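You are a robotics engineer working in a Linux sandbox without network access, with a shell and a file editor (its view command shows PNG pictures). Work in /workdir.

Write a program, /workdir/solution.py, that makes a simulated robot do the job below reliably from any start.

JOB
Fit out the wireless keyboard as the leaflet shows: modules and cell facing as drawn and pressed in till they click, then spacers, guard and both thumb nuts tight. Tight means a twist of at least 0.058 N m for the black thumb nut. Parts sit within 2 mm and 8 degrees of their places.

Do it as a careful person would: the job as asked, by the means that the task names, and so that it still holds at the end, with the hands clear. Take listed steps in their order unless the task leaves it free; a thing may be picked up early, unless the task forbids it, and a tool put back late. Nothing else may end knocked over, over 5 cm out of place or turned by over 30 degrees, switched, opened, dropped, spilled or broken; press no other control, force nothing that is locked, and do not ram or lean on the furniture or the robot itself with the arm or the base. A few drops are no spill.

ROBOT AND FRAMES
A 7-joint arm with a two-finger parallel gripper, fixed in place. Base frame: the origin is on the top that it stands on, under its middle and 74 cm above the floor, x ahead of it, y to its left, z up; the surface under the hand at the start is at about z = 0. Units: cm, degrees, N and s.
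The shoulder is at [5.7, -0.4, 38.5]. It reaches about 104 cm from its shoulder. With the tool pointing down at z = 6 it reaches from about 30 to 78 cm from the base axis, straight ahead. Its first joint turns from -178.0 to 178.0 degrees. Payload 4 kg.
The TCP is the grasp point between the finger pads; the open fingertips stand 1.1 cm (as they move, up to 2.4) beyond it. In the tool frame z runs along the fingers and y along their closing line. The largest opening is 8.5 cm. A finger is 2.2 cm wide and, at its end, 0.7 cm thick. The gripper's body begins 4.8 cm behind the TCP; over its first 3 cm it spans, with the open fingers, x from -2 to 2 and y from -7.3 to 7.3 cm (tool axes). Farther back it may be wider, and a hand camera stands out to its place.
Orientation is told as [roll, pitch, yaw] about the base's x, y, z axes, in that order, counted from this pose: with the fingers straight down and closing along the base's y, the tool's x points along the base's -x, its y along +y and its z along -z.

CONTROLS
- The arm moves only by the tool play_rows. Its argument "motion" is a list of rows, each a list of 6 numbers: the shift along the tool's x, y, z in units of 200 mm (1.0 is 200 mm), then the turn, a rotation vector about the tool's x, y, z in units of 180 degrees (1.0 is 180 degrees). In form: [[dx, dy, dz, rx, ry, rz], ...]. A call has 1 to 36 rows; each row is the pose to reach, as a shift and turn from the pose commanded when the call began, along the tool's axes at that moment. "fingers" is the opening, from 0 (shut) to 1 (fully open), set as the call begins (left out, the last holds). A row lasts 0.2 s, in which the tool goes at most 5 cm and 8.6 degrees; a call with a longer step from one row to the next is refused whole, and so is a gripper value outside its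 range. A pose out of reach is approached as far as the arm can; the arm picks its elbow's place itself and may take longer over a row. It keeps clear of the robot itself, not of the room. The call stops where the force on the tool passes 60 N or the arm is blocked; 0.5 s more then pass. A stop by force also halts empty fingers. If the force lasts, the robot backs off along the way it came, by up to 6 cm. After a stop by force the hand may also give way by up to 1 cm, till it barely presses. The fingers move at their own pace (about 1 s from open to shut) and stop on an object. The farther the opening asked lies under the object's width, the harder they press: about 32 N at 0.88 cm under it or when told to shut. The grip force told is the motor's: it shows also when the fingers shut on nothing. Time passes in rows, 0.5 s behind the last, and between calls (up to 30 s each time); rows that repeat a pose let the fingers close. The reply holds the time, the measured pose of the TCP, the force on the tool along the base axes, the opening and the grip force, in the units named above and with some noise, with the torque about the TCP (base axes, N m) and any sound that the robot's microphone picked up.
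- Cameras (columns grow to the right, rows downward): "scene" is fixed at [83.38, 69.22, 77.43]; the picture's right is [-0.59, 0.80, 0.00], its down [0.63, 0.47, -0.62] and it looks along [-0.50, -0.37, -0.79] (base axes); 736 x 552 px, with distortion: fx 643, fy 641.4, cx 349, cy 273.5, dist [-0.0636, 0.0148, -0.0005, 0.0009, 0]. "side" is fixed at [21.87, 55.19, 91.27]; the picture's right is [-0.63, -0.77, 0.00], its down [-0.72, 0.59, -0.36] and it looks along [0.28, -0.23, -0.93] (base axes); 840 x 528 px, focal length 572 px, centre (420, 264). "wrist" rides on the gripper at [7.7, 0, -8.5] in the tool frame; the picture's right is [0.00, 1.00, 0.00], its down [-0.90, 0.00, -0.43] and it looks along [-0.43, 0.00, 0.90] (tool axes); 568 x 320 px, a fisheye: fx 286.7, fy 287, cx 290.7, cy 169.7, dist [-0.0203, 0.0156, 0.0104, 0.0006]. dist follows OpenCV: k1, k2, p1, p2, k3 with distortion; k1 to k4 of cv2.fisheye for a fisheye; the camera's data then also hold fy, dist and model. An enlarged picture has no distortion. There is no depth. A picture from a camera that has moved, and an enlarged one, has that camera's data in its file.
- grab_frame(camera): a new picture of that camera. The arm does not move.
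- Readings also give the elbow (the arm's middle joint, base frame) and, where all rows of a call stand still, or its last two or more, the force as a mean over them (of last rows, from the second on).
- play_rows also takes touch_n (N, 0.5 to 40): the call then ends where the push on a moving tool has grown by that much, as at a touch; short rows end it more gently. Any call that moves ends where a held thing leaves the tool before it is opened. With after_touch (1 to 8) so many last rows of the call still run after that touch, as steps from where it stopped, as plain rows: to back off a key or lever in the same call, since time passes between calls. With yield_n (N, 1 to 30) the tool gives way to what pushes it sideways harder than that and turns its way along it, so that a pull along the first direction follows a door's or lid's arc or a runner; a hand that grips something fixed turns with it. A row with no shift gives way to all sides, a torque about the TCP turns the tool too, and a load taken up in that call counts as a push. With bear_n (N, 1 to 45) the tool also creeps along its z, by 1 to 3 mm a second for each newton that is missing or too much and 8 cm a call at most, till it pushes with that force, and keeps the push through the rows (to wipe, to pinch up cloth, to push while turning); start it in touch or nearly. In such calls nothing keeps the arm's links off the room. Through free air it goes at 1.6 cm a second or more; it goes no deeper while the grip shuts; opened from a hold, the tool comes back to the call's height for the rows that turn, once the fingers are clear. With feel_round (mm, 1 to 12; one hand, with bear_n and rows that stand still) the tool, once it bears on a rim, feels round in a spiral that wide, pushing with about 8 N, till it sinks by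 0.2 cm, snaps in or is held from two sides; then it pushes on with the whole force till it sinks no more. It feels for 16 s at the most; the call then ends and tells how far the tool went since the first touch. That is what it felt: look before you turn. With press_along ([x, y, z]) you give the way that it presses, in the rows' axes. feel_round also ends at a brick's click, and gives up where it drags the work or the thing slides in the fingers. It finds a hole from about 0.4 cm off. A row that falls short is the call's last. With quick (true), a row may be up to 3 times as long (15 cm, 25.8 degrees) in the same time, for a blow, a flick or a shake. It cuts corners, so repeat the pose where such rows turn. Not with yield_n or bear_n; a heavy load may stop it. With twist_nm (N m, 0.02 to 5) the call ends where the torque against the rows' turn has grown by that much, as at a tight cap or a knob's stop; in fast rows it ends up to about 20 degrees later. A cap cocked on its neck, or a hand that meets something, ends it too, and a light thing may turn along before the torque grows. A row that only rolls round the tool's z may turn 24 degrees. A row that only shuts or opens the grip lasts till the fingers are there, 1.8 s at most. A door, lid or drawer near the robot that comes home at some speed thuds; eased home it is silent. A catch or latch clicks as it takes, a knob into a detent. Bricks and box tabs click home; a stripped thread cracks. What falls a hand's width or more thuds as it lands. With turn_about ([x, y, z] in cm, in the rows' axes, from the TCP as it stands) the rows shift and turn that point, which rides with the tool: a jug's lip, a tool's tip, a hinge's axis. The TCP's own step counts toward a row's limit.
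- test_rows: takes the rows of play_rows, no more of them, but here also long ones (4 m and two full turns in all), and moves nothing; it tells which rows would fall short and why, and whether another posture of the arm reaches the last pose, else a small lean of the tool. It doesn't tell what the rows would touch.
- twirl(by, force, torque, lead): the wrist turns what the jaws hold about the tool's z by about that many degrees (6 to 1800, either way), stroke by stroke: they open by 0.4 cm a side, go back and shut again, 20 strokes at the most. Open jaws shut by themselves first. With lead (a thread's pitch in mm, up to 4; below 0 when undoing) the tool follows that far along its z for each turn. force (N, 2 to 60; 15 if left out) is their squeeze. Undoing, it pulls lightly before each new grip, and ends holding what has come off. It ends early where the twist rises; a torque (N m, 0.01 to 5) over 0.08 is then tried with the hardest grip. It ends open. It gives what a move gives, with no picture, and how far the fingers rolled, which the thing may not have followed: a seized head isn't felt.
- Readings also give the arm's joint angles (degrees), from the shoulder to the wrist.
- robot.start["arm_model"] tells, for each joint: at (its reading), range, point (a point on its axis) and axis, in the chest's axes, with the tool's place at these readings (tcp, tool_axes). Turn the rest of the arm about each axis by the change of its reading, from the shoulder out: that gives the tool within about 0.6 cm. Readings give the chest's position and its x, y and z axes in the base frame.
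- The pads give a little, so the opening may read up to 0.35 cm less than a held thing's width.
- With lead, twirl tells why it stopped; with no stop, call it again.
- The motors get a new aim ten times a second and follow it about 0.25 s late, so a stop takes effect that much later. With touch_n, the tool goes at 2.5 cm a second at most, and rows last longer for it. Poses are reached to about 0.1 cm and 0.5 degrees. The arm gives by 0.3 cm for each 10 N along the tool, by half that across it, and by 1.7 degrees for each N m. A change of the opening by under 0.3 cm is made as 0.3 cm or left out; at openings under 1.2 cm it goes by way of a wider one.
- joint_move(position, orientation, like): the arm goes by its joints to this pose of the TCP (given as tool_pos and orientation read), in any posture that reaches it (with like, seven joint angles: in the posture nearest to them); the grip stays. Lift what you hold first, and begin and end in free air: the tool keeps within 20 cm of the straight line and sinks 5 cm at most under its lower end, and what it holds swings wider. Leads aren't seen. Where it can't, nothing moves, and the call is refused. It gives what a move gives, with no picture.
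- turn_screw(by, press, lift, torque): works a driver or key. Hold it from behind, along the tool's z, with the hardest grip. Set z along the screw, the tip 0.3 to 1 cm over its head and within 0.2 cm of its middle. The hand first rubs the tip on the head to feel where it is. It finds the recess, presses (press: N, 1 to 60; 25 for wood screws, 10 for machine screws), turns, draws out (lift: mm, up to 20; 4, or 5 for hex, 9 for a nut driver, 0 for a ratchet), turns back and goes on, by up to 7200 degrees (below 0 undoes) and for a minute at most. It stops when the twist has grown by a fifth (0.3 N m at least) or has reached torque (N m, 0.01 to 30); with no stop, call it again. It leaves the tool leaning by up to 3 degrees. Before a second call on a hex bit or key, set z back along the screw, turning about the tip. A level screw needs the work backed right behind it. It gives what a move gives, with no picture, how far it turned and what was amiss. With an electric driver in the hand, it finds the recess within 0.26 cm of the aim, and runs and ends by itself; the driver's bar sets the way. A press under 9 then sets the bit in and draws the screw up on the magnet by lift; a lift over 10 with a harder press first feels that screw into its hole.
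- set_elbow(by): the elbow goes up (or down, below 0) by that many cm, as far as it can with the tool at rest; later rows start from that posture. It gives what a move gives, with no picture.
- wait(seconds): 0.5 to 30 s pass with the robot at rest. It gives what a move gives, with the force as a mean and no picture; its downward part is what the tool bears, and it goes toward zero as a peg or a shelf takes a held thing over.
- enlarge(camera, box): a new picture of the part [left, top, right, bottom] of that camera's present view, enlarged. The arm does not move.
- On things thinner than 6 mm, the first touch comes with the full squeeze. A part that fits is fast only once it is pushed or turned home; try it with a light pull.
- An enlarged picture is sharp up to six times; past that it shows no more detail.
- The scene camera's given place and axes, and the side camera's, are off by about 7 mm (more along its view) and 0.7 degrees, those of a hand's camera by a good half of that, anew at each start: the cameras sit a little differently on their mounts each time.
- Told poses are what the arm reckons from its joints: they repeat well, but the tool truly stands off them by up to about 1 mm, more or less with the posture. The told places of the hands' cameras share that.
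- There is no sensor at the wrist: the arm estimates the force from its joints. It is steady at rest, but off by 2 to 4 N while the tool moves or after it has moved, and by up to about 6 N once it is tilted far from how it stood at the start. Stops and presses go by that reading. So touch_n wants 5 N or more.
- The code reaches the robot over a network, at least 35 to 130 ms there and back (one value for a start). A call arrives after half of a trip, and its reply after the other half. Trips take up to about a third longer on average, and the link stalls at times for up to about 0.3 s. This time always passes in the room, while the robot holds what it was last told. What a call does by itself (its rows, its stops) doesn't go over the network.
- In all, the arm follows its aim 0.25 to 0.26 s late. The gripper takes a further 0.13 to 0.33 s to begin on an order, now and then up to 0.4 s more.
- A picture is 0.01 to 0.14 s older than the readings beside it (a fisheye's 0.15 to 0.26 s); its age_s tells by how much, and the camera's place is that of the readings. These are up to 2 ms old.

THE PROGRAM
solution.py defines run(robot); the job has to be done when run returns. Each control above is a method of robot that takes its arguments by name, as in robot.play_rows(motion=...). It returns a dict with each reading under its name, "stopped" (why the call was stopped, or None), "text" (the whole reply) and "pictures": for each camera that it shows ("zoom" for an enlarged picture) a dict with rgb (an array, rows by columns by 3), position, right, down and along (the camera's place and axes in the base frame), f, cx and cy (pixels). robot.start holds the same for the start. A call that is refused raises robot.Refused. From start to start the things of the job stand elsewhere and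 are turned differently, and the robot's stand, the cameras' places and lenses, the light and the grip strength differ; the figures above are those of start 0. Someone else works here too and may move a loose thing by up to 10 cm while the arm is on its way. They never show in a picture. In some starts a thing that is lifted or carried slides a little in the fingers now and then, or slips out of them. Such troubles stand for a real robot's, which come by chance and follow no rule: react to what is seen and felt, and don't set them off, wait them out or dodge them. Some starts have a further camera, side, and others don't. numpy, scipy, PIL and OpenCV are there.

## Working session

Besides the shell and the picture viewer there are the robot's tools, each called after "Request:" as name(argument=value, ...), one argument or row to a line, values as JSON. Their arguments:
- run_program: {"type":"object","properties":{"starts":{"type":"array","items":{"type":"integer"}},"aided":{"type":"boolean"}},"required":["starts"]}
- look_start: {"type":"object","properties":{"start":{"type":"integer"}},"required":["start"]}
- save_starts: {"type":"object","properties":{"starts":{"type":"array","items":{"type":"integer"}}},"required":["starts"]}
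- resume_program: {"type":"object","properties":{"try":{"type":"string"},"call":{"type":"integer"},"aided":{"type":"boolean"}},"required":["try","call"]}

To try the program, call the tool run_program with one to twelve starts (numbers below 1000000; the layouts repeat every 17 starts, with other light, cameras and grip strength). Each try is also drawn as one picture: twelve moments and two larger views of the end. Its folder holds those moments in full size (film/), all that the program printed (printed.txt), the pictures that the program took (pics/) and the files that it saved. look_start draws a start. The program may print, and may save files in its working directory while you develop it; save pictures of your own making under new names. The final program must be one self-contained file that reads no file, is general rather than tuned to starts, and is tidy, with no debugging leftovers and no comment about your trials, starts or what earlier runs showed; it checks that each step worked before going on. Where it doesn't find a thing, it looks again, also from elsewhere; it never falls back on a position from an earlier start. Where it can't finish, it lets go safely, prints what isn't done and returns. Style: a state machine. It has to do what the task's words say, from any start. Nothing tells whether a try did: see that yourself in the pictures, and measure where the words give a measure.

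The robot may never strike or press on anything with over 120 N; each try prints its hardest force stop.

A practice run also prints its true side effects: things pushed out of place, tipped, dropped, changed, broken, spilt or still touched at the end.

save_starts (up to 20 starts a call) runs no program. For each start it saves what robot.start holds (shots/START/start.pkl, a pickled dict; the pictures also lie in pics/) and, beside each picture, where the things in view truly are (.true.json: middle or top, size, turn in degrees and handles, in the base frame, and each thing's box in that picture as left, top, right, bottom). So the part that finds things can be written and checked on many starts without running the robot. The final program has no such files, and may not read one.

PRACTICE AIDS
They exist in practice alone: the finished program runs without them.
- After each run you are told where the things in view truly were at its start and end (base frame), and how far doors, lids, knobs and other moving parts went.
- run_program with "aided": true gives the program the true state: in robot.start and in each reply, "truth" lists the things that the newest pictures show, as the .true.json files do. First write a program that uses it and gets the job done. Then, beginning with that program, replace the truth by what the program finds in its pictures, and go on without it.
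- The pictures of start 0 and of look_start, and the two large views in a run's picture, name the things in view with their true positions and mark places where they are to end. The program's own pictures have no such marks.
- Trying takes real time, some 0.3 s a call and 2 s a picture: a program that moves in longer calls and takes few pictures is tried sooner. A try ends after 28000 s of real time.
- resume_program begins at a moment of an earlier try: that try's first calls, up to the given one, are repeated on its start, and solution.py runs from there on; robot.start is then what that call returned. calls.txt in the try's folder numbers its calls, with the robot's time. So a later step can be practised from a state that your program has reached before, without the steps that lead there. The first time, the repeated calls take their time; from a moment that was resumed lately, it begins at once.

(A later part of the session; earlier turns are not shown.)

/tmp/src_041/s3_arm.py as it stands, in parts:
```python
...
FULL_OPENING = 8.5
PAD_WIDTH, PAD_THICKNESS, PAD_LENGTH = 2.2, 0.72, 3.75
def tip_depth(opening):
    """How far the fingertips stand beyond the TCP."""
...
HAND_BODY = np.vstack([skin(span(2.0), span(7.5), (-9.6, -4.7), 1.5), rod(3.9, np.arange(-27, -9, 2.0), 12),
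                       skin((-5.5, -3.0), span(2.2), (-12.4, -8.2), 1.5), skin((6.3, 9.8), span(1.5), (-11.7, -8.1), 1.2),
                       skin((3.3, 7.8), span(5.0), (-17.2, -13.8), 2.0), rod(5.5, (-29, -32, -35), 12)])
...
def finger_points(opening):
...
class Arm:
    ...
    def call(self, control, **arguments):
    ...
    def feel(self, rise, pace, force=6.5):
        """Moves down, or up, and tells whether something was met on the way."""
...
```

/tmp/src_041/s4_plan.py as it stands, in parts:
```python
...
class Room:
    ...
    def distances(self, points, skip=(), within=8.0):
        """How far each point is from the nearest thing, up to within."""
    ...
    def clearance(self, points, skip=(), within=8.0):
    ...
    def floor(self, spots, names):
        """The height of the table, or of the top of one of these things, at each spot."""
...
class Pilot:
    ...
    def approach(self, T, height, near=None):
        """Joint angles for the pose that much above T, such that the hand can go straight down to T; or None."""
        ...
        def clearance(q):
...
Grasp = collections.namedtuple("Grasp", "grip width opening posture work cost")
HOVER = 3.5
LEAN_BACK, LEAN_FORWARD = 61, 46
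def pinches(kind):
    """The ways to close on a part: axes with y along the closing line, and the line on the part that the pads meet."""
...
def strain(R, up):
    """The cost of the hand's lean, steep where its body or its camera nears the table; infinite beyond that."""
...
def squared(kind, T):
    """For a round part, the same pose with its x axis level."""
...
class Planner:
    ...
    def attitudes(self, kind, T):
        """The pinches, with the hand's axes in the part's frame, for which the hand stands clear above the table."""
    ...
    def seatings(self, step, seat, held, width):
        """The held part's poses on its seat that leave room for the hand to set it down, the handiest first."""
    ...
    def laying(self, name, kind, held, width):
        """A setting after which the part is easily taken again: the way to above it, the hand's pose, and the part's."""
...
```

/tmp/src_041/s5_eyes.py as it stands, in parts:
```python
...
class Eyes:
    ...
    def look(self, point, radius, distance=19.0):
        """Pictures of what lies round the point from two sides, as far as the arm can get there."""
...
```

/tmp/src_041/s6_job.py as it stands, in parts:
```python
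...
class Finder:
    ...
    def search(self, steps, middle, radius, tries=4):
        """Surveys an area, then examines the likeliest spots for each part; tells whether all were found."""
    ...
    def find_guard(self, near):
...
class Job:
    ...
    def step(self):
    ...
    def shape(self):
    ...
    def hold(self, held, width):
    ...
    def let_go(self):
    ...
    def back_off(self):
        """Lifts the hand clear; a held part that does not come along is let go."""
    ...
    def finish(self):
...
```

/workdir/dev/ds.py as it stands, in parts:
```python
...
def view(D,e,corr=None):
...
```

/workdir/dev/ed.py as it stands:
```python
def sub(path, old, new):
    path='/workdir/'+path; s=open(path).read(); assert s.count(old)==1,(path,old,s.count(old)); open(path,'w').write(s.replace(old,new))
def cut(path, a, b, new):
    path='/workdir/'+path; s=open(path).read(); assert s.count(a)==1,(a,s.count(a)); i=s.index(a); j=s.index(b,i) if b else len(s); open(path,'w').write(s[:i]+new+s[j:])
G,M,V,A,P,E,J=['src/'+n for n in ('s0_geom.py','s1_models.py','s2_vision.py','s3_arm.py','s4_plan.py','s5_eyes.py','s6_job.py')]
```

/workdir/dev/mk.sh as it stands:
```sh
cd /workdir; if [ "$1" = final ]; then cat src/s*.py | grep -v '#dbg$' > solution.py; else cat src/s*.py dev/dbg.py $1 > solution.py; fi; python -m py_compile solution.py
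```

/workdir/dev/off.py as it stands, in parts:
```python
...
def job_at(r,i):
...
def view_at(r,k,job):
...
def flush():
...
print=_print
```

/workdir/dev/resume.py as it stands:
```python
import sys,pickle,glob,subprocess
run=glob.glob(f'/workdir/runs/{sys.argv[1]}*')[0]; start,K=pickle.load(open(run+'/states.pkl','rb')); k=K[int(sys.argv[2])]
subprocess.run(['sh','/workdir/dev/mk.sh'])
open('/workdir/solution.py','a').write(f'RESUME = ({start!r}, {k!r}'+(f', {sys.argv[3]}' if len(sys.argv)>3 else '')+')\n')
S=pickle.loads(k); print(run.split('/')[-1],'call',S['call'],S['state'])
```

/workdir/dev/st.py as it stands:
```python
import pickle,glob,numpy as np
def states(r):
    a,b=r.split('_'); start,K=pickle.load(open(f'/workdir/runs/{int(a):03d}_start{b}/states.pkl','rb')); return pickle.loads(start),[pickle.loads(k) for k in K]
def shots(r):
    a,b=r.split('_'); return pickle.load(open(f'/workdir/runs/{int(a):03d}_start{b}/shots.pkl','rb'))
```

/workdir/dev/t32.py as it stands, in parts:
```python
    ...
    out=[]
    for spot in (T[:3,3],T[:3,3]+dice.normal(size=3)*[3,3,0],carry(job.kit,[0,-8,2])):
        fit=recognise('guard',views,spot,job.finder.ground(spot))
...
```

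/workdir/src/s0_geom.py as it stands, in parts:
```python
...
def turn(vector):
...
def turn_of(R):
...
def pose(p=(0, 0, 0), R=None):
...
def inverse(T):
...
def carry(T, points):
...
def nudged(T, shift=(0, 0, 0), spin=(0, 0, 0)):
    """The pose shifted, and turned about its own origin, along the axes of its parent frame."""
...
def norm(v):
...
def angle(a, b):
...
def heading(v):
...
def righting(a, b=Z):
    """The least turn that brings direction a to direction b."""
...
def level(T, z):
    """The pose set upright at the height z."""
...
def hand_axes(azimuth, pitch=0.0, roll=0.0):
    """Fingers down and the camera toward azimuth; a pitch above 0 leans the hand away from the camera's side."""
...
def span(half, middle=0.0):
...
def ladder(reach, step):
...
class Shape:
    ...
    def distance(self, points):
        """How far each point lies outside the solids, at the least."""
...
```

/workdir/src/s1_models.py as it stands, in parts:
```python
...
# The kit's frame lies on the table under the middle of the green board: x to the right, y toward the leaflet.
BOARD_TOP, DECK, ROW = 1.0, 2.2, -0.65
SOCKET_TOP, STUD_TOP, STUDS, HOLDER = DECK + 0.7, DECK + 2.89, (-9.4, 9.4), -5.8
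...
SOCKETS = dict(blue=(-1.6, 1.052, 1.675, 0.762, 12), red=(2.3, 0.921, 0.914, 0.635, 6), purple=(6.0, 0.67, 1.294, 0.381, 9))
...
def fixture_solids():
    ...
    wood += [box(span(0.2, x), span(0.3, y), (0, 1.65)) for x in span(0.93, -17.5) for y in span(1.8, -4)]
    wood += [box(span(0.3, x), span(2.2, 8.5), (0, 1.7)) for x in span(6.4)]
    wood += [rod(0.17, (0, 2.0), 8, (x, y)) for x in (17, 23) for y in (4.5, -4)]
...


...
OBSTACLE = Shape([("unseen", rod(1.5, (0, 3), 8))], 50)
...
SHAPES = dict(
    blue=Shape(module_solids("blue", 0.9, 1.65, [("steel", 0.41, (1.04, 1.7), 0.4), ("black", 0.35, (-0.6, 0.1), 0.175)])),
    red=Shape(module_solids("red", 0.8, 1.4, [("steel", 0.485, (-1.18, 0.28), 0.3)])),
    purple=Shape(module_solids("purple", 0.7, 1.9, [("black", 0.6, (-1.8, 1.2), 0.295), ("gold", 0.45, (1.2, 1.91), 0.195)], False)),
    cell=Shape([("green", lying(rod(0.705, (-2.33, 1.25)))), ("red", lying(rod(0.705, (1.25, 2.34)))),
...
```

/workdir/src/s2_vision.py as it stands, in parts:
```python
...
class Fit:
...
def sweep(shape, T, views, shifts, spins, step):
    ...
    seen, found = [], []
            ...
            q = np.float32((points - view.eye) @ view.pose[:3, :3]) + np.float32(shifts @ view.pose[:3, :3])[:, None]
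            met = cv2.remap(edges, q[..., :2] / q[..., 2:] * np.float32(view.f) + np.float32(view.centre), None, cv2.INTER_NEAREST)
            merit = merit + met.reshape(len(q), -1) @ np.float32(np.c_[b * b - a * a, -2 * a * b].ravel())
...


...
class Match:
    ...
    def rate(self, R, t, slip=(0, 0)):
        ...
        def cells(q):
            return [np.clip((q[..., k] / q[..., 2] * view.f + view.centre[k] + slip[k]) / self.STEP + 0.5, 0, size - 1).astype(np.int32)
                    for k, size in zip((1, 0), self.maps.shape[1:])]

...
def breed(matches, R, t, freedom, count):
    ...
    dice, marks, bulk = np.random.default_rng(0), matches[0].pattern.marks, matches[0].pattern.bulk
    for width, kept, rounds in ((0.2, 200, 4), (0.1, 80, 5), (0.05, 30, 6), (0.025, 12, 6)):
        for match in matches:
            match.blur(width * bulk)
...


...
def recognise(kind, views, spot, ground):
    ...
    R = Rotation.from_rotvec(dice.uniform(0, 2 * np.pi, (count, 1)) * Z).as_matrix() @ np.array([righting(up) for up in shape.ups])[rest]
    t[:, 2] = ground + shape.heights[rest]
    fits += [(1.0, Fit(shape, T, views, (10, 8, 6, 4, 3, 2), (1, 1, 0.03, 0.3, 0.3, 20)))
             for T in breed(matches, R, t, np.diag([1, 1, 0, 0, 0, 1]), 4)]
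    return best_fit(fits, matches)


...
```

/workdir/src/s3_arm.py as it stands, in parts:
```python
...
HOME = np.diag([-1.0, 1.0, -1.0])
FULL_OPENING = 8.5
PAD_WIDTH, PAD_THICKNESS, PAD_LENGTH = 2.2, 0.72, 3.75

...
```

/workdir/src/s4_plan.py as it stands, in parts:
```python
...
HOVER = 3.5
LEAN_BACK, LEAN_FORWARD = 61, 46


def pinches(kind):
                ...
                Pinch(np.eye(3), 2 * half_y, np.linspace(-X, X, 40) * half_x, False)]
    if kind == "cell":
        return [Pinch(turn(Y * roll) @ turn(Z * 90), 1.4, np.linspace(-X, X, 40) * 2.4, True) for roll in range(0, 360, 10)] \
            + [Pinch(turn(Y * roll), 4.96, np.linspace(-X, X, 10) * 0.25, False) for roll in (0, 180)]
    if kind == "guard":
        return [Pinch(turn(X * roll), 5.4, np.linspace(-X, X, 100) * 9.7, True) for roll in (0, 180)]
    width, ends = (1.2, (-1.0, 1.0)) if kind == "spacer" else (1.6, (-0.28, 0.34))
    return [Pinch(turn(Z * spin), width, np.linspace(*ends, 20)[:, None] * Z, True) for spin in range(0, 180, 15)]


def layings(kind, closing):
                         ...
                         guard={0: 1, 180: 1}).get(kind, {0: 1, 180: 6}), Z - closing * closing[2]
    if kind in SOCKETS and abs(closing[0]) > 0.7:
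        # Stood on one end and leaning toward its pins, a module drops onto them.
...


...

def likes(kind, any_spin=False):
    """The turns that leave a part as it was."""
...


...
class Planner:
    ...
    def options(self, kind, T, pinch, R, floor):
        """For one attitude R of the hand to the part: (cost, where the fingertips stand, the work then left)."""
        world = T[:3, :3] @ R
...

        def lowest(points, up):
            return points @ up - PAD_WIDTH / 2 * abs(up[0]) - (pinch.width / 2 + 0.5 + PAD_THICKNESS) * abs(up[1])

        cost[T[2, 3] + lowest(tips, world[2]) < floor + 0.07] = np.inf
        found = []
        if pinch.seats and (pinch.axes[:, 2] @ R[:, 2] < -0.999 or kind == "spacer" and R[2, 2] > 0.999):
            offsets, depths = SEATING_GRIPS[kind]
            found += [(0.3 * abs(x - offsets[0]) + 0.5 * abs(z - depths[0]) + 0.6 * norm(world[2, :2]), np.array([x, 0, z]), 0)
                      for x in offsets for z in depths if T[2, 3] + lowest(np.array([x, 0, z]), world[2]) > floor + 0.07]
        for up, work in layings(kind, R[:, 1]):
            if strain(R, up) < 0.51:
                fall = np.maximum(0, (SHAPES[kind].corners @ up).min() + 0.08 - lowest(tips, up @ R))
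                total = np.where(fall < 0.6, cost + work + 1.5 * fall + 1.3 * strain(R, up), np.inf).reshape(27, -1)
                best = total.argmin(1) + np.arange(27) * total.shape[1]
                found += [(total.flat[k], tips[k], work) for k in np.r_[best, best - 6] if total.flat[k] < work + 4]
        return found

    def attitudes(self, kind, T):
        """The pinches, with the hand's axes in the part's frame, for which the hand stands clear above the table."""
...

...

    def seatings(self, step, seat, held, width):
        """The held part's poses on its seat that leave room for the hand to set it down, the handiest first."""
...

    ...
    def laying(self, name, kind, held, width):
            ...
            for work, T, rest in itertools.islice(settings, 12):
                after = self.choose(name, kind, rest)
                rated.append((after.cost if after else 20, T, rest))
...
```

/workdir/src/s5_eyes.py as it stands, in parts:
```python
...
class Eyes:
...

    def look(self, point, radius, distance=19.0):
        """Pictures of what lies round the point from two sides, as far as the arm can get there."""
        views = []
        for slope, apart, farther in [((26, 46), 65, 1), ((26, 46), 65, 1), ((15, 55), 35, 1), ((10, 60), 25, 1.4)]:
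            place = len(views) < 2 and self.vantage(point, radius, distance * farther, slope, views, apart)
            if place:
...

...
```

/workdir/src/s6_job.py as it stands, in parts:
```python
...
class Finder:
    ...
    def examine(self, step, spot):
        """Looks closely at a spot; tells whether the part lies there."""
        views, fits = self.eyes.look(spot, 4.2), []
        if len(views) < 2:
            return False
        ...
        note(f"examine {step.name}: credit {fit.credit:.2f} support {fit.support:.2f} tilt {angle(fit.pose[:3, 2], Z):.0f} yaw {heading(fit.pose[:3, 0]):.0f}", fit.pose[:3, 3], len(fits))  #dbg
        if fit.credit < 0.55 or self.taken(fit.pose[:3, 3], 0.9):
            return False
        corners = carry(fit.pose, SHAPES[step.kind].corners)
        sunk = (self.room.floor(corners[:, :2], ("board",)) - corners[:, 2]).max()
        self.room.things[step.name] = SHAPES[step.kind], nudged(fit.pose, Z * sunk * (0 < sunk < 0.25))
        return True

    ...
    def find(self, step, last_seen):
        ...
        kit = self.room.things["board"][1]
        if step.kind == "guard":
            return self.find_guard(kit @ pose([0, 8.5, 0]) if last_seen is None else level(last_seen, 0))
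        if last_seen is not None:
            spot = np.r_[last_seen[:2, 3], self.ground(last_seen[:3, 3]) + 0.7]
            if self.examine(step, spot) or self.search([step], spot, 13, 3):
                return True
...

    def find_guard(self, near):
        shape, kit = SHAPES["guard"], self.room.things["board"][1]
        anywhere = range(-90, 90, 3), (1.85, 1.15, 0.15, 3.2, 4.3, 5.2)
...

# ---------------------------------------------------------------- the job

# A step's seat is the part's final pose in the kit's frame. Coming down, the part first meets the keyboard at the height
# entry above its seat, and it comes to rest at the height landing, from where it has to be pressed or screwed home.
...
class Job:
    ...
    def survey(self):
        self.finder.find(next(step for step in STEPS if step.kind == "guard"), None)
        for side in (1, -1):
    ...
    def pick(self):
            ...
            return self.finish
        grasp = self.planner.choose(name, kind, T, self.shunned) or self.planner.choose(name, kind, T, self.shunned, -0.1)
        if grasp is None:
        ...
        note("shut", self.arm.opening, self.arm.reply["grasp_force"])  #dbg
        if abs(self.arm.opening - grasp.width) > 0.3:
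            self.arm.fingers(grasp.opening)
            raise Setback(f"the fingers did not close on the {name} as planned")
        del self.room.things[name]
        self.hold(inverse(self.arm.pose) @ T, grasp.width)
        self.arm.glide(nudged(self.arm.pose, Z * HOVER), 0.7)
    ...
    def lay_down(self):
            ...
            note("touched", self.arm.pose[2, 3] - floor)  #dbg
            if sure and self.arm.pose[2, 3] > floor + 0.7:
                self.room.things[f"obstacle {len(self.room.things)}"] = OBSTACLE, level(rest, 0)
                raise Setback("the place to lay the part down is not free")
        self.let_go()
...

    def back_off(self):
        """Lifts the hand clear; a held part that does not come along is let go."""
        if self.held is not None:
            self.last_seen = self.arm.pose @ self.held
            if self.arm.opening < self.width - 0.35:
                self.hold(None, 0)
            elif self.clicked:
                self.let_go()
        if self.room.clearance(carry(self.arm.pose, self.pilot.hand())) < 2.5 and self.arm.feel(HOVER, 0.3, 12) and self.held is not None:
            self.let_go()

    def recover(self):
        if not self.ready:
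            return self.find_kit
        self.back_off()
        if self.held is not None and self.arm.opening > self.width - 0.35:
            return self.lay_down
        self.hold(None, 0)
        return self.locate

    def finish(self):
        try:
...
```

```bash
cd /workdir; cat > /tmp/e1.py <<'EOF'
exec(open('/workdir/dev/ed.py').read())
sub(V,"    for width, kept, rounds in ((0.2, 200, 4), (0.1, 80, 5), (0.05, 30, 6), (0.025, 12, 6)):\n",
"    stages = [(0.2, 200, 4), (0.1, 80, 5), (0.05, 30, 6), (0.025, 12, 6)] + [(0.025, 30, 8), (0.012, 20, 10)] * (bulk > 2)\n    for width, kept, rounds in stages:\n")
cut(V,"    t[:, 2] = ground + shape.heights[rest]\n","    return best_fit",'''    t[:, 2], propped = ground + shape.heights[rest], kind == "guard"
    fits += [(1.0, Fit(shape, T, views, (10, 8, 6, 4, 3, 2), (1, 1, 0.03 + propped, 0.3, 0.3, 20)))
             for T in breed(matches, R, t, np.diag([1, 1, propped, 0, 0, 1]), 4)]
''')
sub(V,"q[..., :2] / q[..., 2:] * np.float32(view.f)","q[..., :2] / q[..., 2:] * np.float32(view.f)")
sub(V,"np.clip((q[..., k] / q[..., 2] * view.f","np.clip((q[..., k] / np.maximum(q[..., 2], 1) * view.f")
EOF
python /tmp/e1.py; sed -i 's/,carry(job.kit,\[0,-8,2\]))/)/' dev/t32.py; python dev/t32.py & python dev/t31.py > /tmp/o31; wait; cat /tmp/o31
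```

```text
{'blue': (np.float64(1.88), 1.0), 'red': (np.float64(1.61), 1.0), 'purple': (np.float64(2.03), 1.0), 'cell': (np.float64(2.58), 1.0), 'spacer': (np.float64(1.17), 1.0), 'nut': (np.float64(0.98), 1.0), 'guard': (np.float64(10.44), np.float64(4.015613665301852))}
[45.07 33.78  8.78]
(89, 90) [(np.float64(0.46), array([41.1, 27.8,  1.7])), (np.float64(0.44), array([50.1, 20.8,  0.7])), (np.float64(0.42), array([52.6, 23.5,  1.7])), (np.float64(0.39), array([40.6, 25. ,  1.7]))]Traceback (most recent call last):
  File "/workdir/dev/t32.py", line 12, in <module>
    fit=recognise('guard',views,spot,job.finder.ground(spot))
  File "sol", line 601, in recognise
  File "sol", line 558, in breed
TypeError: can't multiply sequence by non-int of type 'numpy.bool'
Traceback (most recent call last):
  File "/workdir/dev/t31.py", line 11, in <module>
    t=time.time(); fit=recognise('guard',views,seed,job.finder.ground(seed))
                       ~~~~~~~~~^^^^^^^^^^^^^^^^^^^^^^^^^^^^^^^^^^^^^^^^^^^^
  File "sol", line 601, in recognise
  File "sol", line 558, in breed
TypeError: can't multiply sequence by non-int of type 'numpy.bool'
```

```bash
cd /workdir; sed -i 's/\* (bulk > 2)/* int(bulk > 2)/' src/s2_vision.py; python dev/t32.py & python dev/t31.py > /tmp/o31; wait; cat /tmp/o31
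```

```text
36_10  34.8 0.88 0.11 0.5 |  34.8 0.88 0.11 0.5
36_2  35.6 0.90 0.03 0.2 |  35.5 0.90 0.03 0.2
36_4  34.3 0.88 0.07 0.3 |  34.3 0.88 0.07 0.3
36_6  39.2 0.96 0.03 0.2 |  36.1 0.88 0.05 0.2
36_7  33.4 0.84 0.10 0.3 |  33.4 0.84 0.10 0.3
36_9  34.8 0.90 0.04 0.2 |  34.2 0.88 0.05 0.3
37_11  34.4 0.87 0.05 0.2 |  34.4 0.87 0.05 0.2
37_12  36.7 0.93 0.02 0.2 |  36.6 0.93 0.02 0.2
37_13  37.8 0.96 0.12 0.2 |  31.1 0.89 0.35 1.6
37_14  37.6 0.95 0.06 0.3 |  37.6 0.95 0.06 0.3
37_15  34.7 0.90 0.10 0.1 |  34.9 0.90 0.10 0.1
37_16  35.5 0.87 0.04 0.2 |  35.5 0.87 0.04 0.2
37_8  34.4 0.88 0.01 0.2 |  34.5 0.88 0.01 0.2
41_102  34.8 0.89 0.03 0.2 |  34.8 0.89 0.03 0.2
41_103  35.2 0.91 0.06 0.2 |  35.1 0.91 0.06 0.2
41_104  35.5 0.88 0.06 0.2 |  35.4 0.88 0.06 0.2
41_105  35.7 0.91 0.04 0.2 |  35.7 0.91 0.04 0.2
41_106  34.6 0.87 0.07 0.2 |  34.3 0.87 0.07 0.2
41_107  34.5 0.89 0.04 0.3 |  34.6 0.89 0.04 0.3
41_108  34.5 0.88 0.05 0.2 |  34.5 0.88 0.05 0.2
41_109  34.8 0.88 0.10 0.3 |  34.8 0.88 0.10 0.3
41_110  35.1 0.89 0.03 0.2 |  35.0 0.89 0.03 0.2
41_111  35.6 0.91 0.04 0.2 |  35.6 0.91 0.04 0.2
41_112  36.8 0.93 0.04 0.2 |  36.7 0.93 0.04 0.2
41_113  35.8 0.91 0.07 0.2 |  35.8 0.91 0.07 0.2
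{'blue': (np.float64(1.88), 1.0), 'red': (np.float64(1.61), 1.0), 'purple': (np.float64(2.03), 1.0), 'cell': (np.float64(2.58), 1.0), 'spacer': (np.float64(1.17), 1.0), 'nut': (np.float64(0.98), 1.0), 'guard': (np.float64(10.44), np.float64(4.015613665301852))}
[45.07 33.78  8.78]
(89, 90) [(np.float64(0.46), array([41.1, 27.8,  1.7])), (np.float64(0.44), array([50.1, 20.8,  0.7])), (np.float64(0.42), array([52.6, 23.5,  1.7])), (np.float64(0.39), array([40.6, 25. ,  1.7]))]
    13.3 0.61 [45.21 28.6   2.57] [ 0.99 -0.14  0.04] [ 0.09  0.34 -0.94] 3.3
    13.3 0.61 [45.21 28.6   2.57] [ 0.99 -0.14  0.04] [ 0.09  0.34 -0.94] 2.9
(91, 92) [(np.float64(0.41), array([47.3, 27.5,  1.7])), (np.float64(0.27), array([35.8, 33.8,  5.6])), (np.float64(0.21), array([32.1, 44. ,  1.7])), (np.float64(0.18), array([35.6, 42.3,  4.6]))]
    26.5 0.77 [45.19 28.57  2.73] [ 0.99 -0.14  0.04] [ 0.09  0.39 -0.92] 3.2
    26.1 0.77 [45.19 28.57  2.73] [-0.99  0.14 -0.04] [-0.09 -0.39  0.92] 3.1
(93, 94) [(np.float64(0.12), array([37.3, 46.5,  0.7])), (np.float64(0.1), array([57.8, 46.5,  0.7])), (np.float64(0.1), array([32.1, 36. ,  1.7])), (np.float64(0.08), array([45.1, 46.5,  0.7]))]
    3.8 0.48 [44.71 28.76  2.36] [ 0.99 -0.13  0.01] [-0.03 -0.12  0.99] 2.8
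    -0.0 0.1 [39.18 48.54 -1.26] [-0.62  0.4  -0.68] [-0.09  0.82  0.56] 2.9
(95, 96) [(np.float64(0.41), array([47.3, 27.5,  1.7])), (np.float64(0.15), array([34.1, 35.8,  1.7])), (np.float64(0.15), array([36.8, 36.5,  2.9])), (np.float64(0.09), array([57.8, 46.5,  0.7]))]
    23.9 0.79 [45.15 28.64  2.59] [-0.99  0.14 -0.04] [ 0.09  0.38 -0.92] 3.1
    24.0 0.8 [45.15 28.64  2.59] [-0.99  0.14 -0.04] [ 0.09  0.38 -0.92] 3.1
(99, 100) [(np.float64(0.42), array([45.3, 32. ,  2.9])), (np.float64(0.41), array([41.1, 27. ,  1.7])), (np.float64(0.37), array([48.8, 27.3,  1.7])), (np.float64(0.12), array([55.8, 36. ,  1.7]))]
    17.6 0.7 [45.17 28.59  2.74] [ 0.99 -0.14  0.04] [ 0.09  0.35 -0.93] 3.0
    17.6 0.7 [45.17 28.59  2.74] [ 0.99 -0.14  0.04] [ 0.09  0.35 -0.93] 3.1
(107, 108) [(np.float64(0.47), array([48.3, 21.5,  0.7])), (np.float64(0.47), array([49.8, 22.3,  1.7])), (np.float64(0.44), array([39.3, 29.8,  1.7])), (np.float64(0.38), array([37.8, 27.8,  1.7]))]
    18.3 0.68 [45.22 28.6   2.63] [ 0.99 -0.14  0.04] [ 0.08  0.34 -0.94] 2.9
    18.4 0.68 [45.22 28.6   2.63] [ 0.99 -0.14  0.04] [ 0.08  0.34 -0.94] 3.0
(125, 126) [(np.float64(0.51), array([45.3, 27. ,  1.7])), (np.float64(0.43), array([53.6, 23.5,  1.7])), (np.float64(0.38), array([39.3, 29.5,  1.7])), (np.float64(0.36), array([38.1, 27. ,  1.7]))]
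    7.1 0.53 [45.17 28.59  2.5 ] [-0.99  0.14 -0.04] [ 0.09  0.34 -0.94] 2.9
    7.2 0.49 [44.98 27.99  1.72] [-0.99  0.14 -0.04] [ 0.09  0.36 -0.93] 3.0
```

```bash
cd /workdir; for f in runs/03[67]_*/log.txt runs/041_*/log.txt; do awk -v f=$f '/== \[/{p=($0 ~ / cell t=/ && $0 ~ /(pick|lay_down|locate)/)} p{b=b "\n" substr($0,1,150); if($0 ~ /lay_down/) l=1} END{if(l) print f b}' $f; done | head -90
```

```text
runs/036_start9/log.txt
   == [34] call 252 pick cell t=464
   grasp width 1.4 open 2.5 lean 0 work 1.0 cost 1.38 (pic 55)
   hover support 0.89 [ 0.04 -0.02  0.    0.03 -0.04 -0.03]
   floor felt; spare 0.10 growth 0.04 change 0.04
   shut 1.4 35.0 (pic 56)
   held support 0.72 [-0.    0.05  0.01 -0.02 -0.25  0.52]
   == [35] call 264 lay_down cell t=489
   lay work 1.0 then 0.00 lean 0 [14.   7.5  1.7] 1 (pic 57)
   held support 0.83 [-0.    0.01 -0.    0.   -0.05 -0.3 ]
   == [36] call 274 locate cell t=514 (pic 58) (pic 59)
   examine cell: credit 3.83 support 0.88 tilt 128 yaw -60 [30.93 25.56  1.69] 2
   == [37] call 280 pick cell t=523
   grasp width 1.4 open 2.5 lean 0 work 0.0 cost 0.01 (pic 60)
   hover support 0.85 [-0.02  0.02  0.   -0.   -0.    0.1 ]
   shut 1.4 34.8 (pic 61)
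   held support 0.86 [-0.03 -0.    0.04 -0.02 -0.44  0.08]
runs/041_start106/log.txt
   == [34] call 286 pick cell t=472
   grasp width 1.4 open 2.5 lean 0 work 1.0 cost 1.35 (pic 62)
   hover support 0.85 [-0.    0.02  0.   -0.04  0.08  0.1 ]
   floor felt; spare 0.10 growth 0.04 change 0.01
   shut 1.4 43.9 (pic 63)
   held support 0.76 [-0.02  0.   -0.    0.02 -0.32  0.4 ]
   == [35] call 298 lay_down cell t=498
   lay work 1.0 then 0.00 lean 0 [-22.    0.5   1.7] 1 (pic 64)
   held support 0.60 [-0.11  0.01  0.71  0.01 18.72 -0.33]
   == [36] call 306 locate cell t=511 (pic 65) (pic 66)
   examine cell: credit 4.36 support 0.83 tilt 172 yaw 120 [39.79 -6.6   1.73] 2
   == [37] call 312 pick cell t=517
   grasp width 1.4 open 2.5 lean 0 work 0.0 cost 0.02 (pic 67)
   hover support 0.79 [-0.04 -0.01 -0.   -0.02  0.04  0.03]
   shut 1.4 44.0 (pic 68)
   held support 0.84 [ 0.03 -0.03  0.03  0.04 -0.08 -0.24]
runs/041_start111/log.txt
   == [31] call 255 pick cell t=444
   grasp width 1.4 open 2.5 lean 0 work 1.0 cost 1.38 (pic 58)
   hover support 0.85 [-0.01  0.04  0.    0.06 -0.1  -0.05]
   floor felt; spare 0.12 growth 0.04 change 0.02
   shut 1.4 24.9 (pic 59)
   held support 0.73 [-0.02  0.02  0.01 -0.01 -0.19 -0.34]
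   == [32] call 267 lay_down cell t=469
   lay work 1.0 then 0.00 lean 0 [14.   7.5  1.7] 1 (pic 60)
   held support 0.77 [-0.09 -0.01  0.35 -0.03  9.08  0.18]
   == [33] call 277 locate cell t=494 (pic 61) (pic 62)
   examine cell: credit 4.11 support 0.84 tilt 142 yaw -60 [30.83 25.66  1.71] 2
   == [34] call 283 pick cell t=502
   grasp width 1.4 open 2.5 lean 0 work 0.0 cost 0.01 (pic 63)
   hover support 0.78 [-0.01 -0.03  0.    0.02 -0.04 -0.06]
   shut 1.4 24.6 (pic 64)
   held support 0.78 [-0.04  0.02  0.02 -0.01 -0.13  0.03]
```

```bash
cd /workdir; cat > /tmp/e1.py <<'EOF'
exec(open('/workdir/dev/ed.py').read())
# ---- finder
sub(E,"def look(self, point, radius, distance=19.0):","def look(self, point, radius, distance=19.0, sides=2):")
sub(E,"from two sides, as far","from several sides, as far")
sub(E,"in [((26, 46), 65, 1), ((26, 46), 65, 1), ((15, 55), 35, 1), ((10, 60), 25, 1.4)]:","in [((26, 46), 65, 1)] * sides + [((15, 55), 35, 1), ((10, 60), 25, 1.4)]:")
sub(E,"place = len(views) < 2 and","place = len(views) < sides and")
sub(J,"        views, fits = self.eyes.look(spot, 4.2), []\n",'''        shape, fits = SHAPES[step.kind], []
        views = self.eyes.look(spot, 14, 29, 3) if step.kind == "guard" else self.eyes.look(spot, 4.2)
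''')
sub(J,"fit.credit < 0.55 or","fit.credit < 0.55 * shape.bulk ** 2 or")
sub(J,"corners = carry(fit.pose, SHAPES[step.kind].corners)","corners = carry(fit.pose, shape.corners)")
sub(J,"self.room.things[step.name] = SHAPES[step.kind], nudged","self.room.things[step.name] = shape, nudged")
sub(J,'''        if step.kind == "guard":
            return self.find_guard(kit @ pose([0, 8.5, 0]) if last_seen is None else level(last_seen, 0))
''','')
sub(J,"self.search([step], spot, 13, 3)","self.search([step], spot, 11 + SHAPES[step.kind].radius, 3)")
cut(J,"\n    def find_guard(self, near):","\n\n# ---------------------------------------------------------------- the job","")
sub(J,'if step.kind == "guard"), None)','if step.kind == "guard"), self.kit @ pose([0, RAILS, 0]))')
sub(M,"BOARD_TOP, DECK, ROW = 1.0, 2.2, -0.65","BOARD_TOP, DECK, ROW, RAILS = 1.0, 2.2, -0.65, 8.5")
sub(M,"span(2.2, 8.5)","span(2.2, RAILS)")
# ---- planner
sub(P,"LEAN_BACK, LEAN_FORWARD = 61, 46\n","LEAN_BACK, LEAN_FORWARD = 61, 46\nPOOR_GRIP, ROUGH_WORK = 2.5, 9\n")
cut(P,'''    if kind == "cell":
        tilts, up = dict.fromkeys''',"    if kind in SOCKETS and abs(closing[0]) > 0.7:",'''    if kind == "cell":
        tilts = {tilt: 1 + 3 * abs(np.sin(np.radians(tilt))) * (abs(closing[1]) < 0.9) for tilt in range(0, 360, 30)}
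        up = np.cross(closing, Y + 1e-3 * X)
    elif abs(closing[2]) > 0.8:
        tilts, up = dict.fromkeys(range(0, 360, 30), 7), X - closing * closing[0]
    else:
        tilts, up = dict(spacer={0: 1, 180: 1, 90: 4, -90: 4}, nut={0: 1, 90: 4, -90: 4, 180: 7},
                         guard={0: 1, 180: 1}).get(kind, {0: 1, 180: 6}), Z - closing * closing[2]
''')
sub(P,"(cost, where the fingertips stand, the work then left).","(cost, where the fingertips stand, the width, the work then left).")
sub(P,"np.array([x, 0, z]), 0)\n","np.array([x, 0, z]), pinch.width, 0)\n")
sub(P,"(total.flat[k], tips[k], work)","(total.flat[k], tips[k], pinch.width, work)")
cut(P,"    def attitudes(self, kind, T):","    def seatings(",'''    def neat_grips(self, kind, T, floor):
        """The grips that lie flat on the part's sides: the hand's axes in the part's frame, each with its options."""
        for pinch in pinches(kind):
            closing, up = pinch.axes[:, 1], T[2, :3]
            axes = pinch.axes if pinch.seats or abs(closing @ up) > 0.2 else righting(closing, closing - up * (closing @ up)) @ pinch.axes
            for side, lean in itertools.product((0, 180), range(-180, 180, 5)):
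                R = axes @ turn(Y * lean) @ hand_axes(side)
                if strain(R, up) < np.inf and abs(R[:, 1] @ up) < 0.6:
                    yield R, self.options(kind, T, pinch, R, floor)

    def rough_grips(self, kind, T, floor):
        """Grips from any side. The part may turn in the jaws, so they only serve to move it into the open."""
        level_axis = T[:3, np.abs(T[2, :2]).argmin()]
        for azimuth, pitch, roll in itertools.product(range(0, 360, 15), (0, -20, 20, 40), (0, -12, 12, -25, 25)):
            world = hand_axes(heading(level_axis) + azimuth, pitch, roll)
            R, options = T[:3, :3].T @ world, []
            dots = SHAPES[kind].dots @ R
            for x in ladder(0.8 + 0.8 * (kind == "cell"), 0.4):
                between = dots[np.abs(dots[:, 0] - x) < PAD_WIDTH / 2 - 0.05]
                low, high = between[:, 1].min(), between[:, 1].max()
                contacts = between[between[:, 1] < low + 0.03], between[between[:, 1] > high - 0.03]
                skew = norm((contacts[0].mean(0) - contacts[1].mean(0))[::2]) / (high - low)
                cost = ROUGH_WORK + 0.6 * skew + 0.4 * abs(x) + strain(world, Z) + 0.8 * abs(world[2, 1])
                deepest = max(np.percentile(contact[:, 2], 25) for contact in contacts)
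                options += [(cost + 3 * np.exp(-bite / 0.12), np.array([x, (low + high) / 2, deepest + bite]), high - low, ROUGH_WORK)
                            for bite in (0.6, 0.4, 0.28, 0.2, 0.14, 0.08) if 0.6 < high - low < FULL_OPENING - 1.2]
            yield R, [option for option in options if T[2, 3] + lowest(option[1], world[2], option[2]) > floor + 0.07]

    def cheapest(self, name, kind, T, grips, shunned=(), margin=0.08):
        """The cheapest of the grips that the room and the arm allow; those like the shunned ones cost more."""
        true, T, found = T, squared(kind, T), []
        for k, (R, options) in enumerate(grips(kind, T, self.room.floor(T[None, :2, 3], ("board",))[0])):
            world = T[:3, :3] @ R
            penalty = sum(0.6 for old in shunned if norm(turn_of(world @ old[:3, :3].T)) < 20)
            penalty += norm(turn_of(world @ self.pilot.arm.pose[:3, :3].T)) / 4000
            found += [(cost + penalty, k, R, *rest) for cost, *rest in options]
        best, postures = None, {}
        for cost, k, R, tips, width, work in sorted(found, key=lambda option: option[0]):
            if best and cost >= best.cost:
                break
            if postures.get(k, True) is None:
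                continue
            hand = T @ pose(R @ (tips - Z * tip_depth(width)), R)
            body = self.room.clearance(carry(hand, HAND_BODY), (name,), 2.0)
            if body < -1.0:
                postures[k] = None
            for play, extra in ((1.1, 0), (0.6, 0.15)) * int(body > 0.9):
                fingers = carry(hand, finger_points(round(width + play, 1)))
                free = self.room.distances(fingers, (name, "board"), 0.6).min()
                total = cost + extra + 1.2 * (0.6 - free) ** 2
                if (not best or total < best.cost) and free > margin and self.room.clearance(fingers, (name,), 0.6) > min(margin, 0.04) \\
                        and self.room.clearance(fingers + Z * HOVER / 2, (name,), 0.6) > margin \\
                        and all(SHAPES[kind].distance(carry(inverse(true), fingers + Z * rise)).min() > 0 for rise in (0, 0.5, 1, 2)):
                    if k not in postures:
                        postures[k] = self.pilot.approach(hand, HOVER, self.pilot.arm.joints)
                    if postures[k] is not None:
                        best = Grasp(inverse(true) @ hand, width, width + play, postures[k], work, total)
        return best

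    def choose(self, name, kind, T, shunned):
        """A neat grasp if there is a sound one; else a rough one, or one for which the fingers have to squeeze by."""
        grasps = []
        for margin, grips in itertools.product((0.08, -0.1), (self.neat_grips, self.rough_grips)):
            grasp = self.cheapest(name, kind, T, grips, shunned, margin)
            if grasp and grasp.cost - grasp.work < POOR_GRIP:
                return grasp
            grasps += [grasp] if grasp else []
        return min(grasps, key=lambda grasp: grasp.cost - grasp.work, default=None)

''')
sub(P,'''
        def lowest(points, up):
            return points @ up - PAD_WIDTH / 2 * abs(up[0]) - (pinch.width / 2 + 0.5 + PAD_THICKNESS) * abs(up[1])

        cost[T[2, 3] + lowest(tips, world[2]) <''','''        cost[T[2, 3] + lowest(tips, world[2], pinch.width) <''')
sub(P,"lowest(np.array([x, 0, z]), world[2])","lowest(np.array([x, 0, z]), world[2], pinch.width)")
sub(P,"lowest(tips, up @ R))","lowest(tips, up @ R, pinch.width))")
sub(P,"def likes(kind",'''def lowest(tips, up, width):
    """How far up the lowest corner of the open fingers lies, with their tips there; all in the hand's axes."""
    return tips @ up - PAD_WIDTH / 2 * abs(up[0]) - (width / 2 + 0.5 + PAD_THICKNESS) * abs(up[1])


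def likes(kind''')
sub(P,"after = self.choose(name, kind, rest)","after = self.cheapest(name, kind, rest, self.neat_grips)")
# ---- job
sub(J,"self.planner.choose(name, kind, T, self.shunned) or self.planner.choose(name, kind, T, self.shunned, -0.1)","self.planner.choose(name, kind, T, self.shunned)")
sub(J,'''        if abs(self.arm.opening - grasp.width) > 0.3:
''','''        width = max(self.arm.opening, EMPTY + 0.35) if grasp.work == ROUGH_WORK else grasp.width
        if abs(self.arm.opening - width) > 0.3:
''')
sub(J,"self.hold(inverse(self.arm.pose) @ T, grasp.width)","self.hold(inverse(self.arm.pose) @ T, width)")
sub(A,"FULL_OPENING = 8.5\n","FULL_OPENING, EMPTY = 8.5, 0.25\n")
sub(J,'''            if sure and self.arm.pose[2, 3] > floor + 0.7:
                self.room.things[f"obstacle {len(self.room.things)}"] = OBSTACLE, level(rest, 0)
''','''            obstacle = f"obstacle {self.step.name} {self.picks}"
            if sure and self.arm.pose[2, 3] > floor + 0.7 and obstacle not in self.room.things:
                self.room.things[obstacle] = OBSTACLE, level(rest, 0)
''')
cut(J,"    def back_off(self):","    def finish(self):",'''    def back_off(self):
        """Lifts the hand clear; it lets go of a part that has latched or does not come along."""
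        if self.held is not None:
            self.arm.call("wait", seconds=1)
            self.last_seen = self.arm.pose @ self.held
            if self.arm.opening < EMPTY or self.clicked:
                self.let_go()
            elif self.arm.opening < self.width - 0.35:
                self.width = self.arm.opening
        if self.room.clearance(carry(self.arm.pose, self.pilot.hand())) < 2.5 and self.arm.feel(HOVER, 0.3, 12) and self.held is not None:
            self.let_go()

    def recover(self):
        if not self.ready:
            return self.find_kit
        self.back_off()
        return self.locate if self.held is None else self.lay_down

''')
EOF
python /tmp/e1.py; sh dev/mk.sh
cat > dev/t33.py <<'EOF'
exec(open('/workdir/dev/off.py').read())
import time
def show(job,name,kind,T):
    t=time.time(); g=job.planner.choose(name,kind,T,[])
    if not g: return print('none',time.time()-t)
    H=T@g.grip; print(f'w {g.width:.2f} open {g.opening:.2f} work {g.work} cost {g.cost-g.work:.2f} lean {angle(H[:3,2],-Z):.0f} roll {H[2,1]:.2f} az {heading(H[:3,0])-heading(job.kit[:3,0]):.0f} tipz {carry(H,Z*tip_depth(g.width))[2]:.2f} t {time.time()-t:.1f}')
    return g
for k in (52,55,58):
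    job=job_at('41_107',k); T=job.room.things['right spacer'][1]; g=show(job,'right spacer','spacer',T)
    job.arm.pose=nudged(T@g.grip,Z*HOVER); job.arm.joints=g.posture; job.arm.opening=g.width; job.hold(inverse(g.grip),g.width); del job.room.things['right spacer']
    t=time.time(); job.planner.laying('right spacer','spacer',job.held,g.width); flush(); print(time.time()-t)
job=job_at('41_102',65); views=[view_at('41_102',p,job)[0] for p in (91,92,108)]
T=recognise('guard',views,np.array([45,30,2.5]),1).pose; job.room.things['guard']=SHAPES['guard'],T; print(T)
show(job,'guard','guard',T)
g=job.planner.cheapest('guard','guard',T,job.planner.rough_grips); H=T@g.grip; print(g.cost,g.width,H)
EOF
python dev/t33.py
```

```text
w 2.31 open 3.41 work 9 cost 0.33 lean 0 roll 0.00 az -99 tipz 0.22 t 2.3
   test 20 
   lay work 7.0 then 1.81 lean 4 [20.5   8.    1.63] 12
4.697672367095947
w 2.30 open 3.40 work 9 cost 0.31 lean 0 roll 0.00 az -99 tipz 0.21 t 1.4
   test 19 
   lay work 7.0 then 1.78 lean 4 [20.5   8.    1.63] 12
4.795764446258545
w 2.30 open 3.40 work 9 cost 0.29 lean 0 roll -0.00 az -95 tipz 0.21 t 1.3
   test 10 
   lay work 7.0 then 1.78 lean 4 [20.5   8.    1.63] 12
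4.514499664306641
[[ 0.99 -0.12  0.09 45.17]
 [-0.14 -0.93  0.34 28.62]
 [ 0.04 -0.35 -0.94  2.61]
 [ 0.    0.    0.    1.  ]]
w 5.40 open 6.50 work 0 cost 0.45 lean 21 roll -0.35 az -188 tipz 2.61 t 0.2
9.76089713712388 7.286327563208486 [[ 0.93  0.37 -0.08 45.25]
 [ 0.37 -0.91  0.19 28.41]
 [-0.   -0.21 -0.98  3.63]
 [ 0.    0.    0.    1.  ]]
```

```bash
cd /workdir; python dev/resume.py 041_start102 61
```

```text
041_start102 call 418 line_up
```

Request:
resume_program(
  try="041_start102",
  call=418,
)

```text
start 102: the program ran to its end; ended at 4455 s after 1541 calls; force stops 1, the hardest at 60 N; side effects: none; picture: runs/042_start102/film.png
truly, at the start (base frame, cm): clear guard plate middle [45.0, 24.7, 1.9], turned 180.0 degrees; brass spacer middle [31.9, 31.4, 2.0], turned -162.0 degrees; brass spacer middle [31.8, 38.6, 2.0], turned -14.0 degrees; blue controller module middle [65.9, 43.3, 1.6], turned 28.0 degrees; red radio module middle [61.1, 24.4, 1.6], turned -95.0 degrees; purple display module middle [66.6, 18.6, 0.6], turned 94.0 degrees; green cell middle [58.6, 32.2, 1.7], turned -168.0 degrees; black thumb nut middle [21.4, 44.3, 1.7], turned -78.0 degrees; black thumb nut middle [32.2, 35.1, 1.7], turned 78.0 degrees; leaflet middle [45.2, 6.6, 13.3], turned -176.0 degrees; green kit board middle [45.0, 33.2, 1.0], turned 180.0 degrees; wireless keyboard middle [45.0, 37.4, 3.0], turned 180.0 degrees
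truly, at the end (base frame, cm): clear guard plate middle [44.9, 33.8, 4.3], turned 180.0 degrees; brass spacer middle [35.6, 33.8, 3.2], turned 158.0 degrees; brass spacer middle [54.4, 33.7, 3.2], turned -62.0 degrees; blue controller module middle [46.6, 33.7, 3.0], turned 180.0 degrees; red radio module middle [42.7, 33.8, 2.9], turned 180.0 degrees; purple display module middle [39.0, 33.8, 2.9], turned -180.0 degrees; green cell middle [50.8, 33.8, 3.1], turned 180.0 degrees; black thumb nut middle [35.6, 33.8, 5.1], turned -110.0 degrees; black thumb nut middle [54.4, 33.8, 5.1], turned -55.0 degrees; wireless keyboard middle [45.0, 37.4, 3.0], turned 180.0 degrees; green kit board middle [45.0, 33.2, 1.0], turned -180.0 degrees; leaflet middle [45.2, 6.6, 13.3], turned -176.0 degrees
line_up: the guard has left the fingers
pick: the fingers did not close on the guard as planned
pick: the fingers did not close on the guard as planned
pick: the fingers did not close on the guard as planned
pick: the guard has left the fingers
pick: the guard has left the fingers
locate: the force on the tool passed its limit at 60 N (the readings are from after the stop); the commanded pose is now the measured one
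locate: the arm was blocked (hand on something outside); the commanded pose is now the measured one
pick: the left thumb nut is not where it was
bring: stopped in row 5: the held thing left the tool; the commanded pose is now the measured one
The keyboard is fitted out.
```

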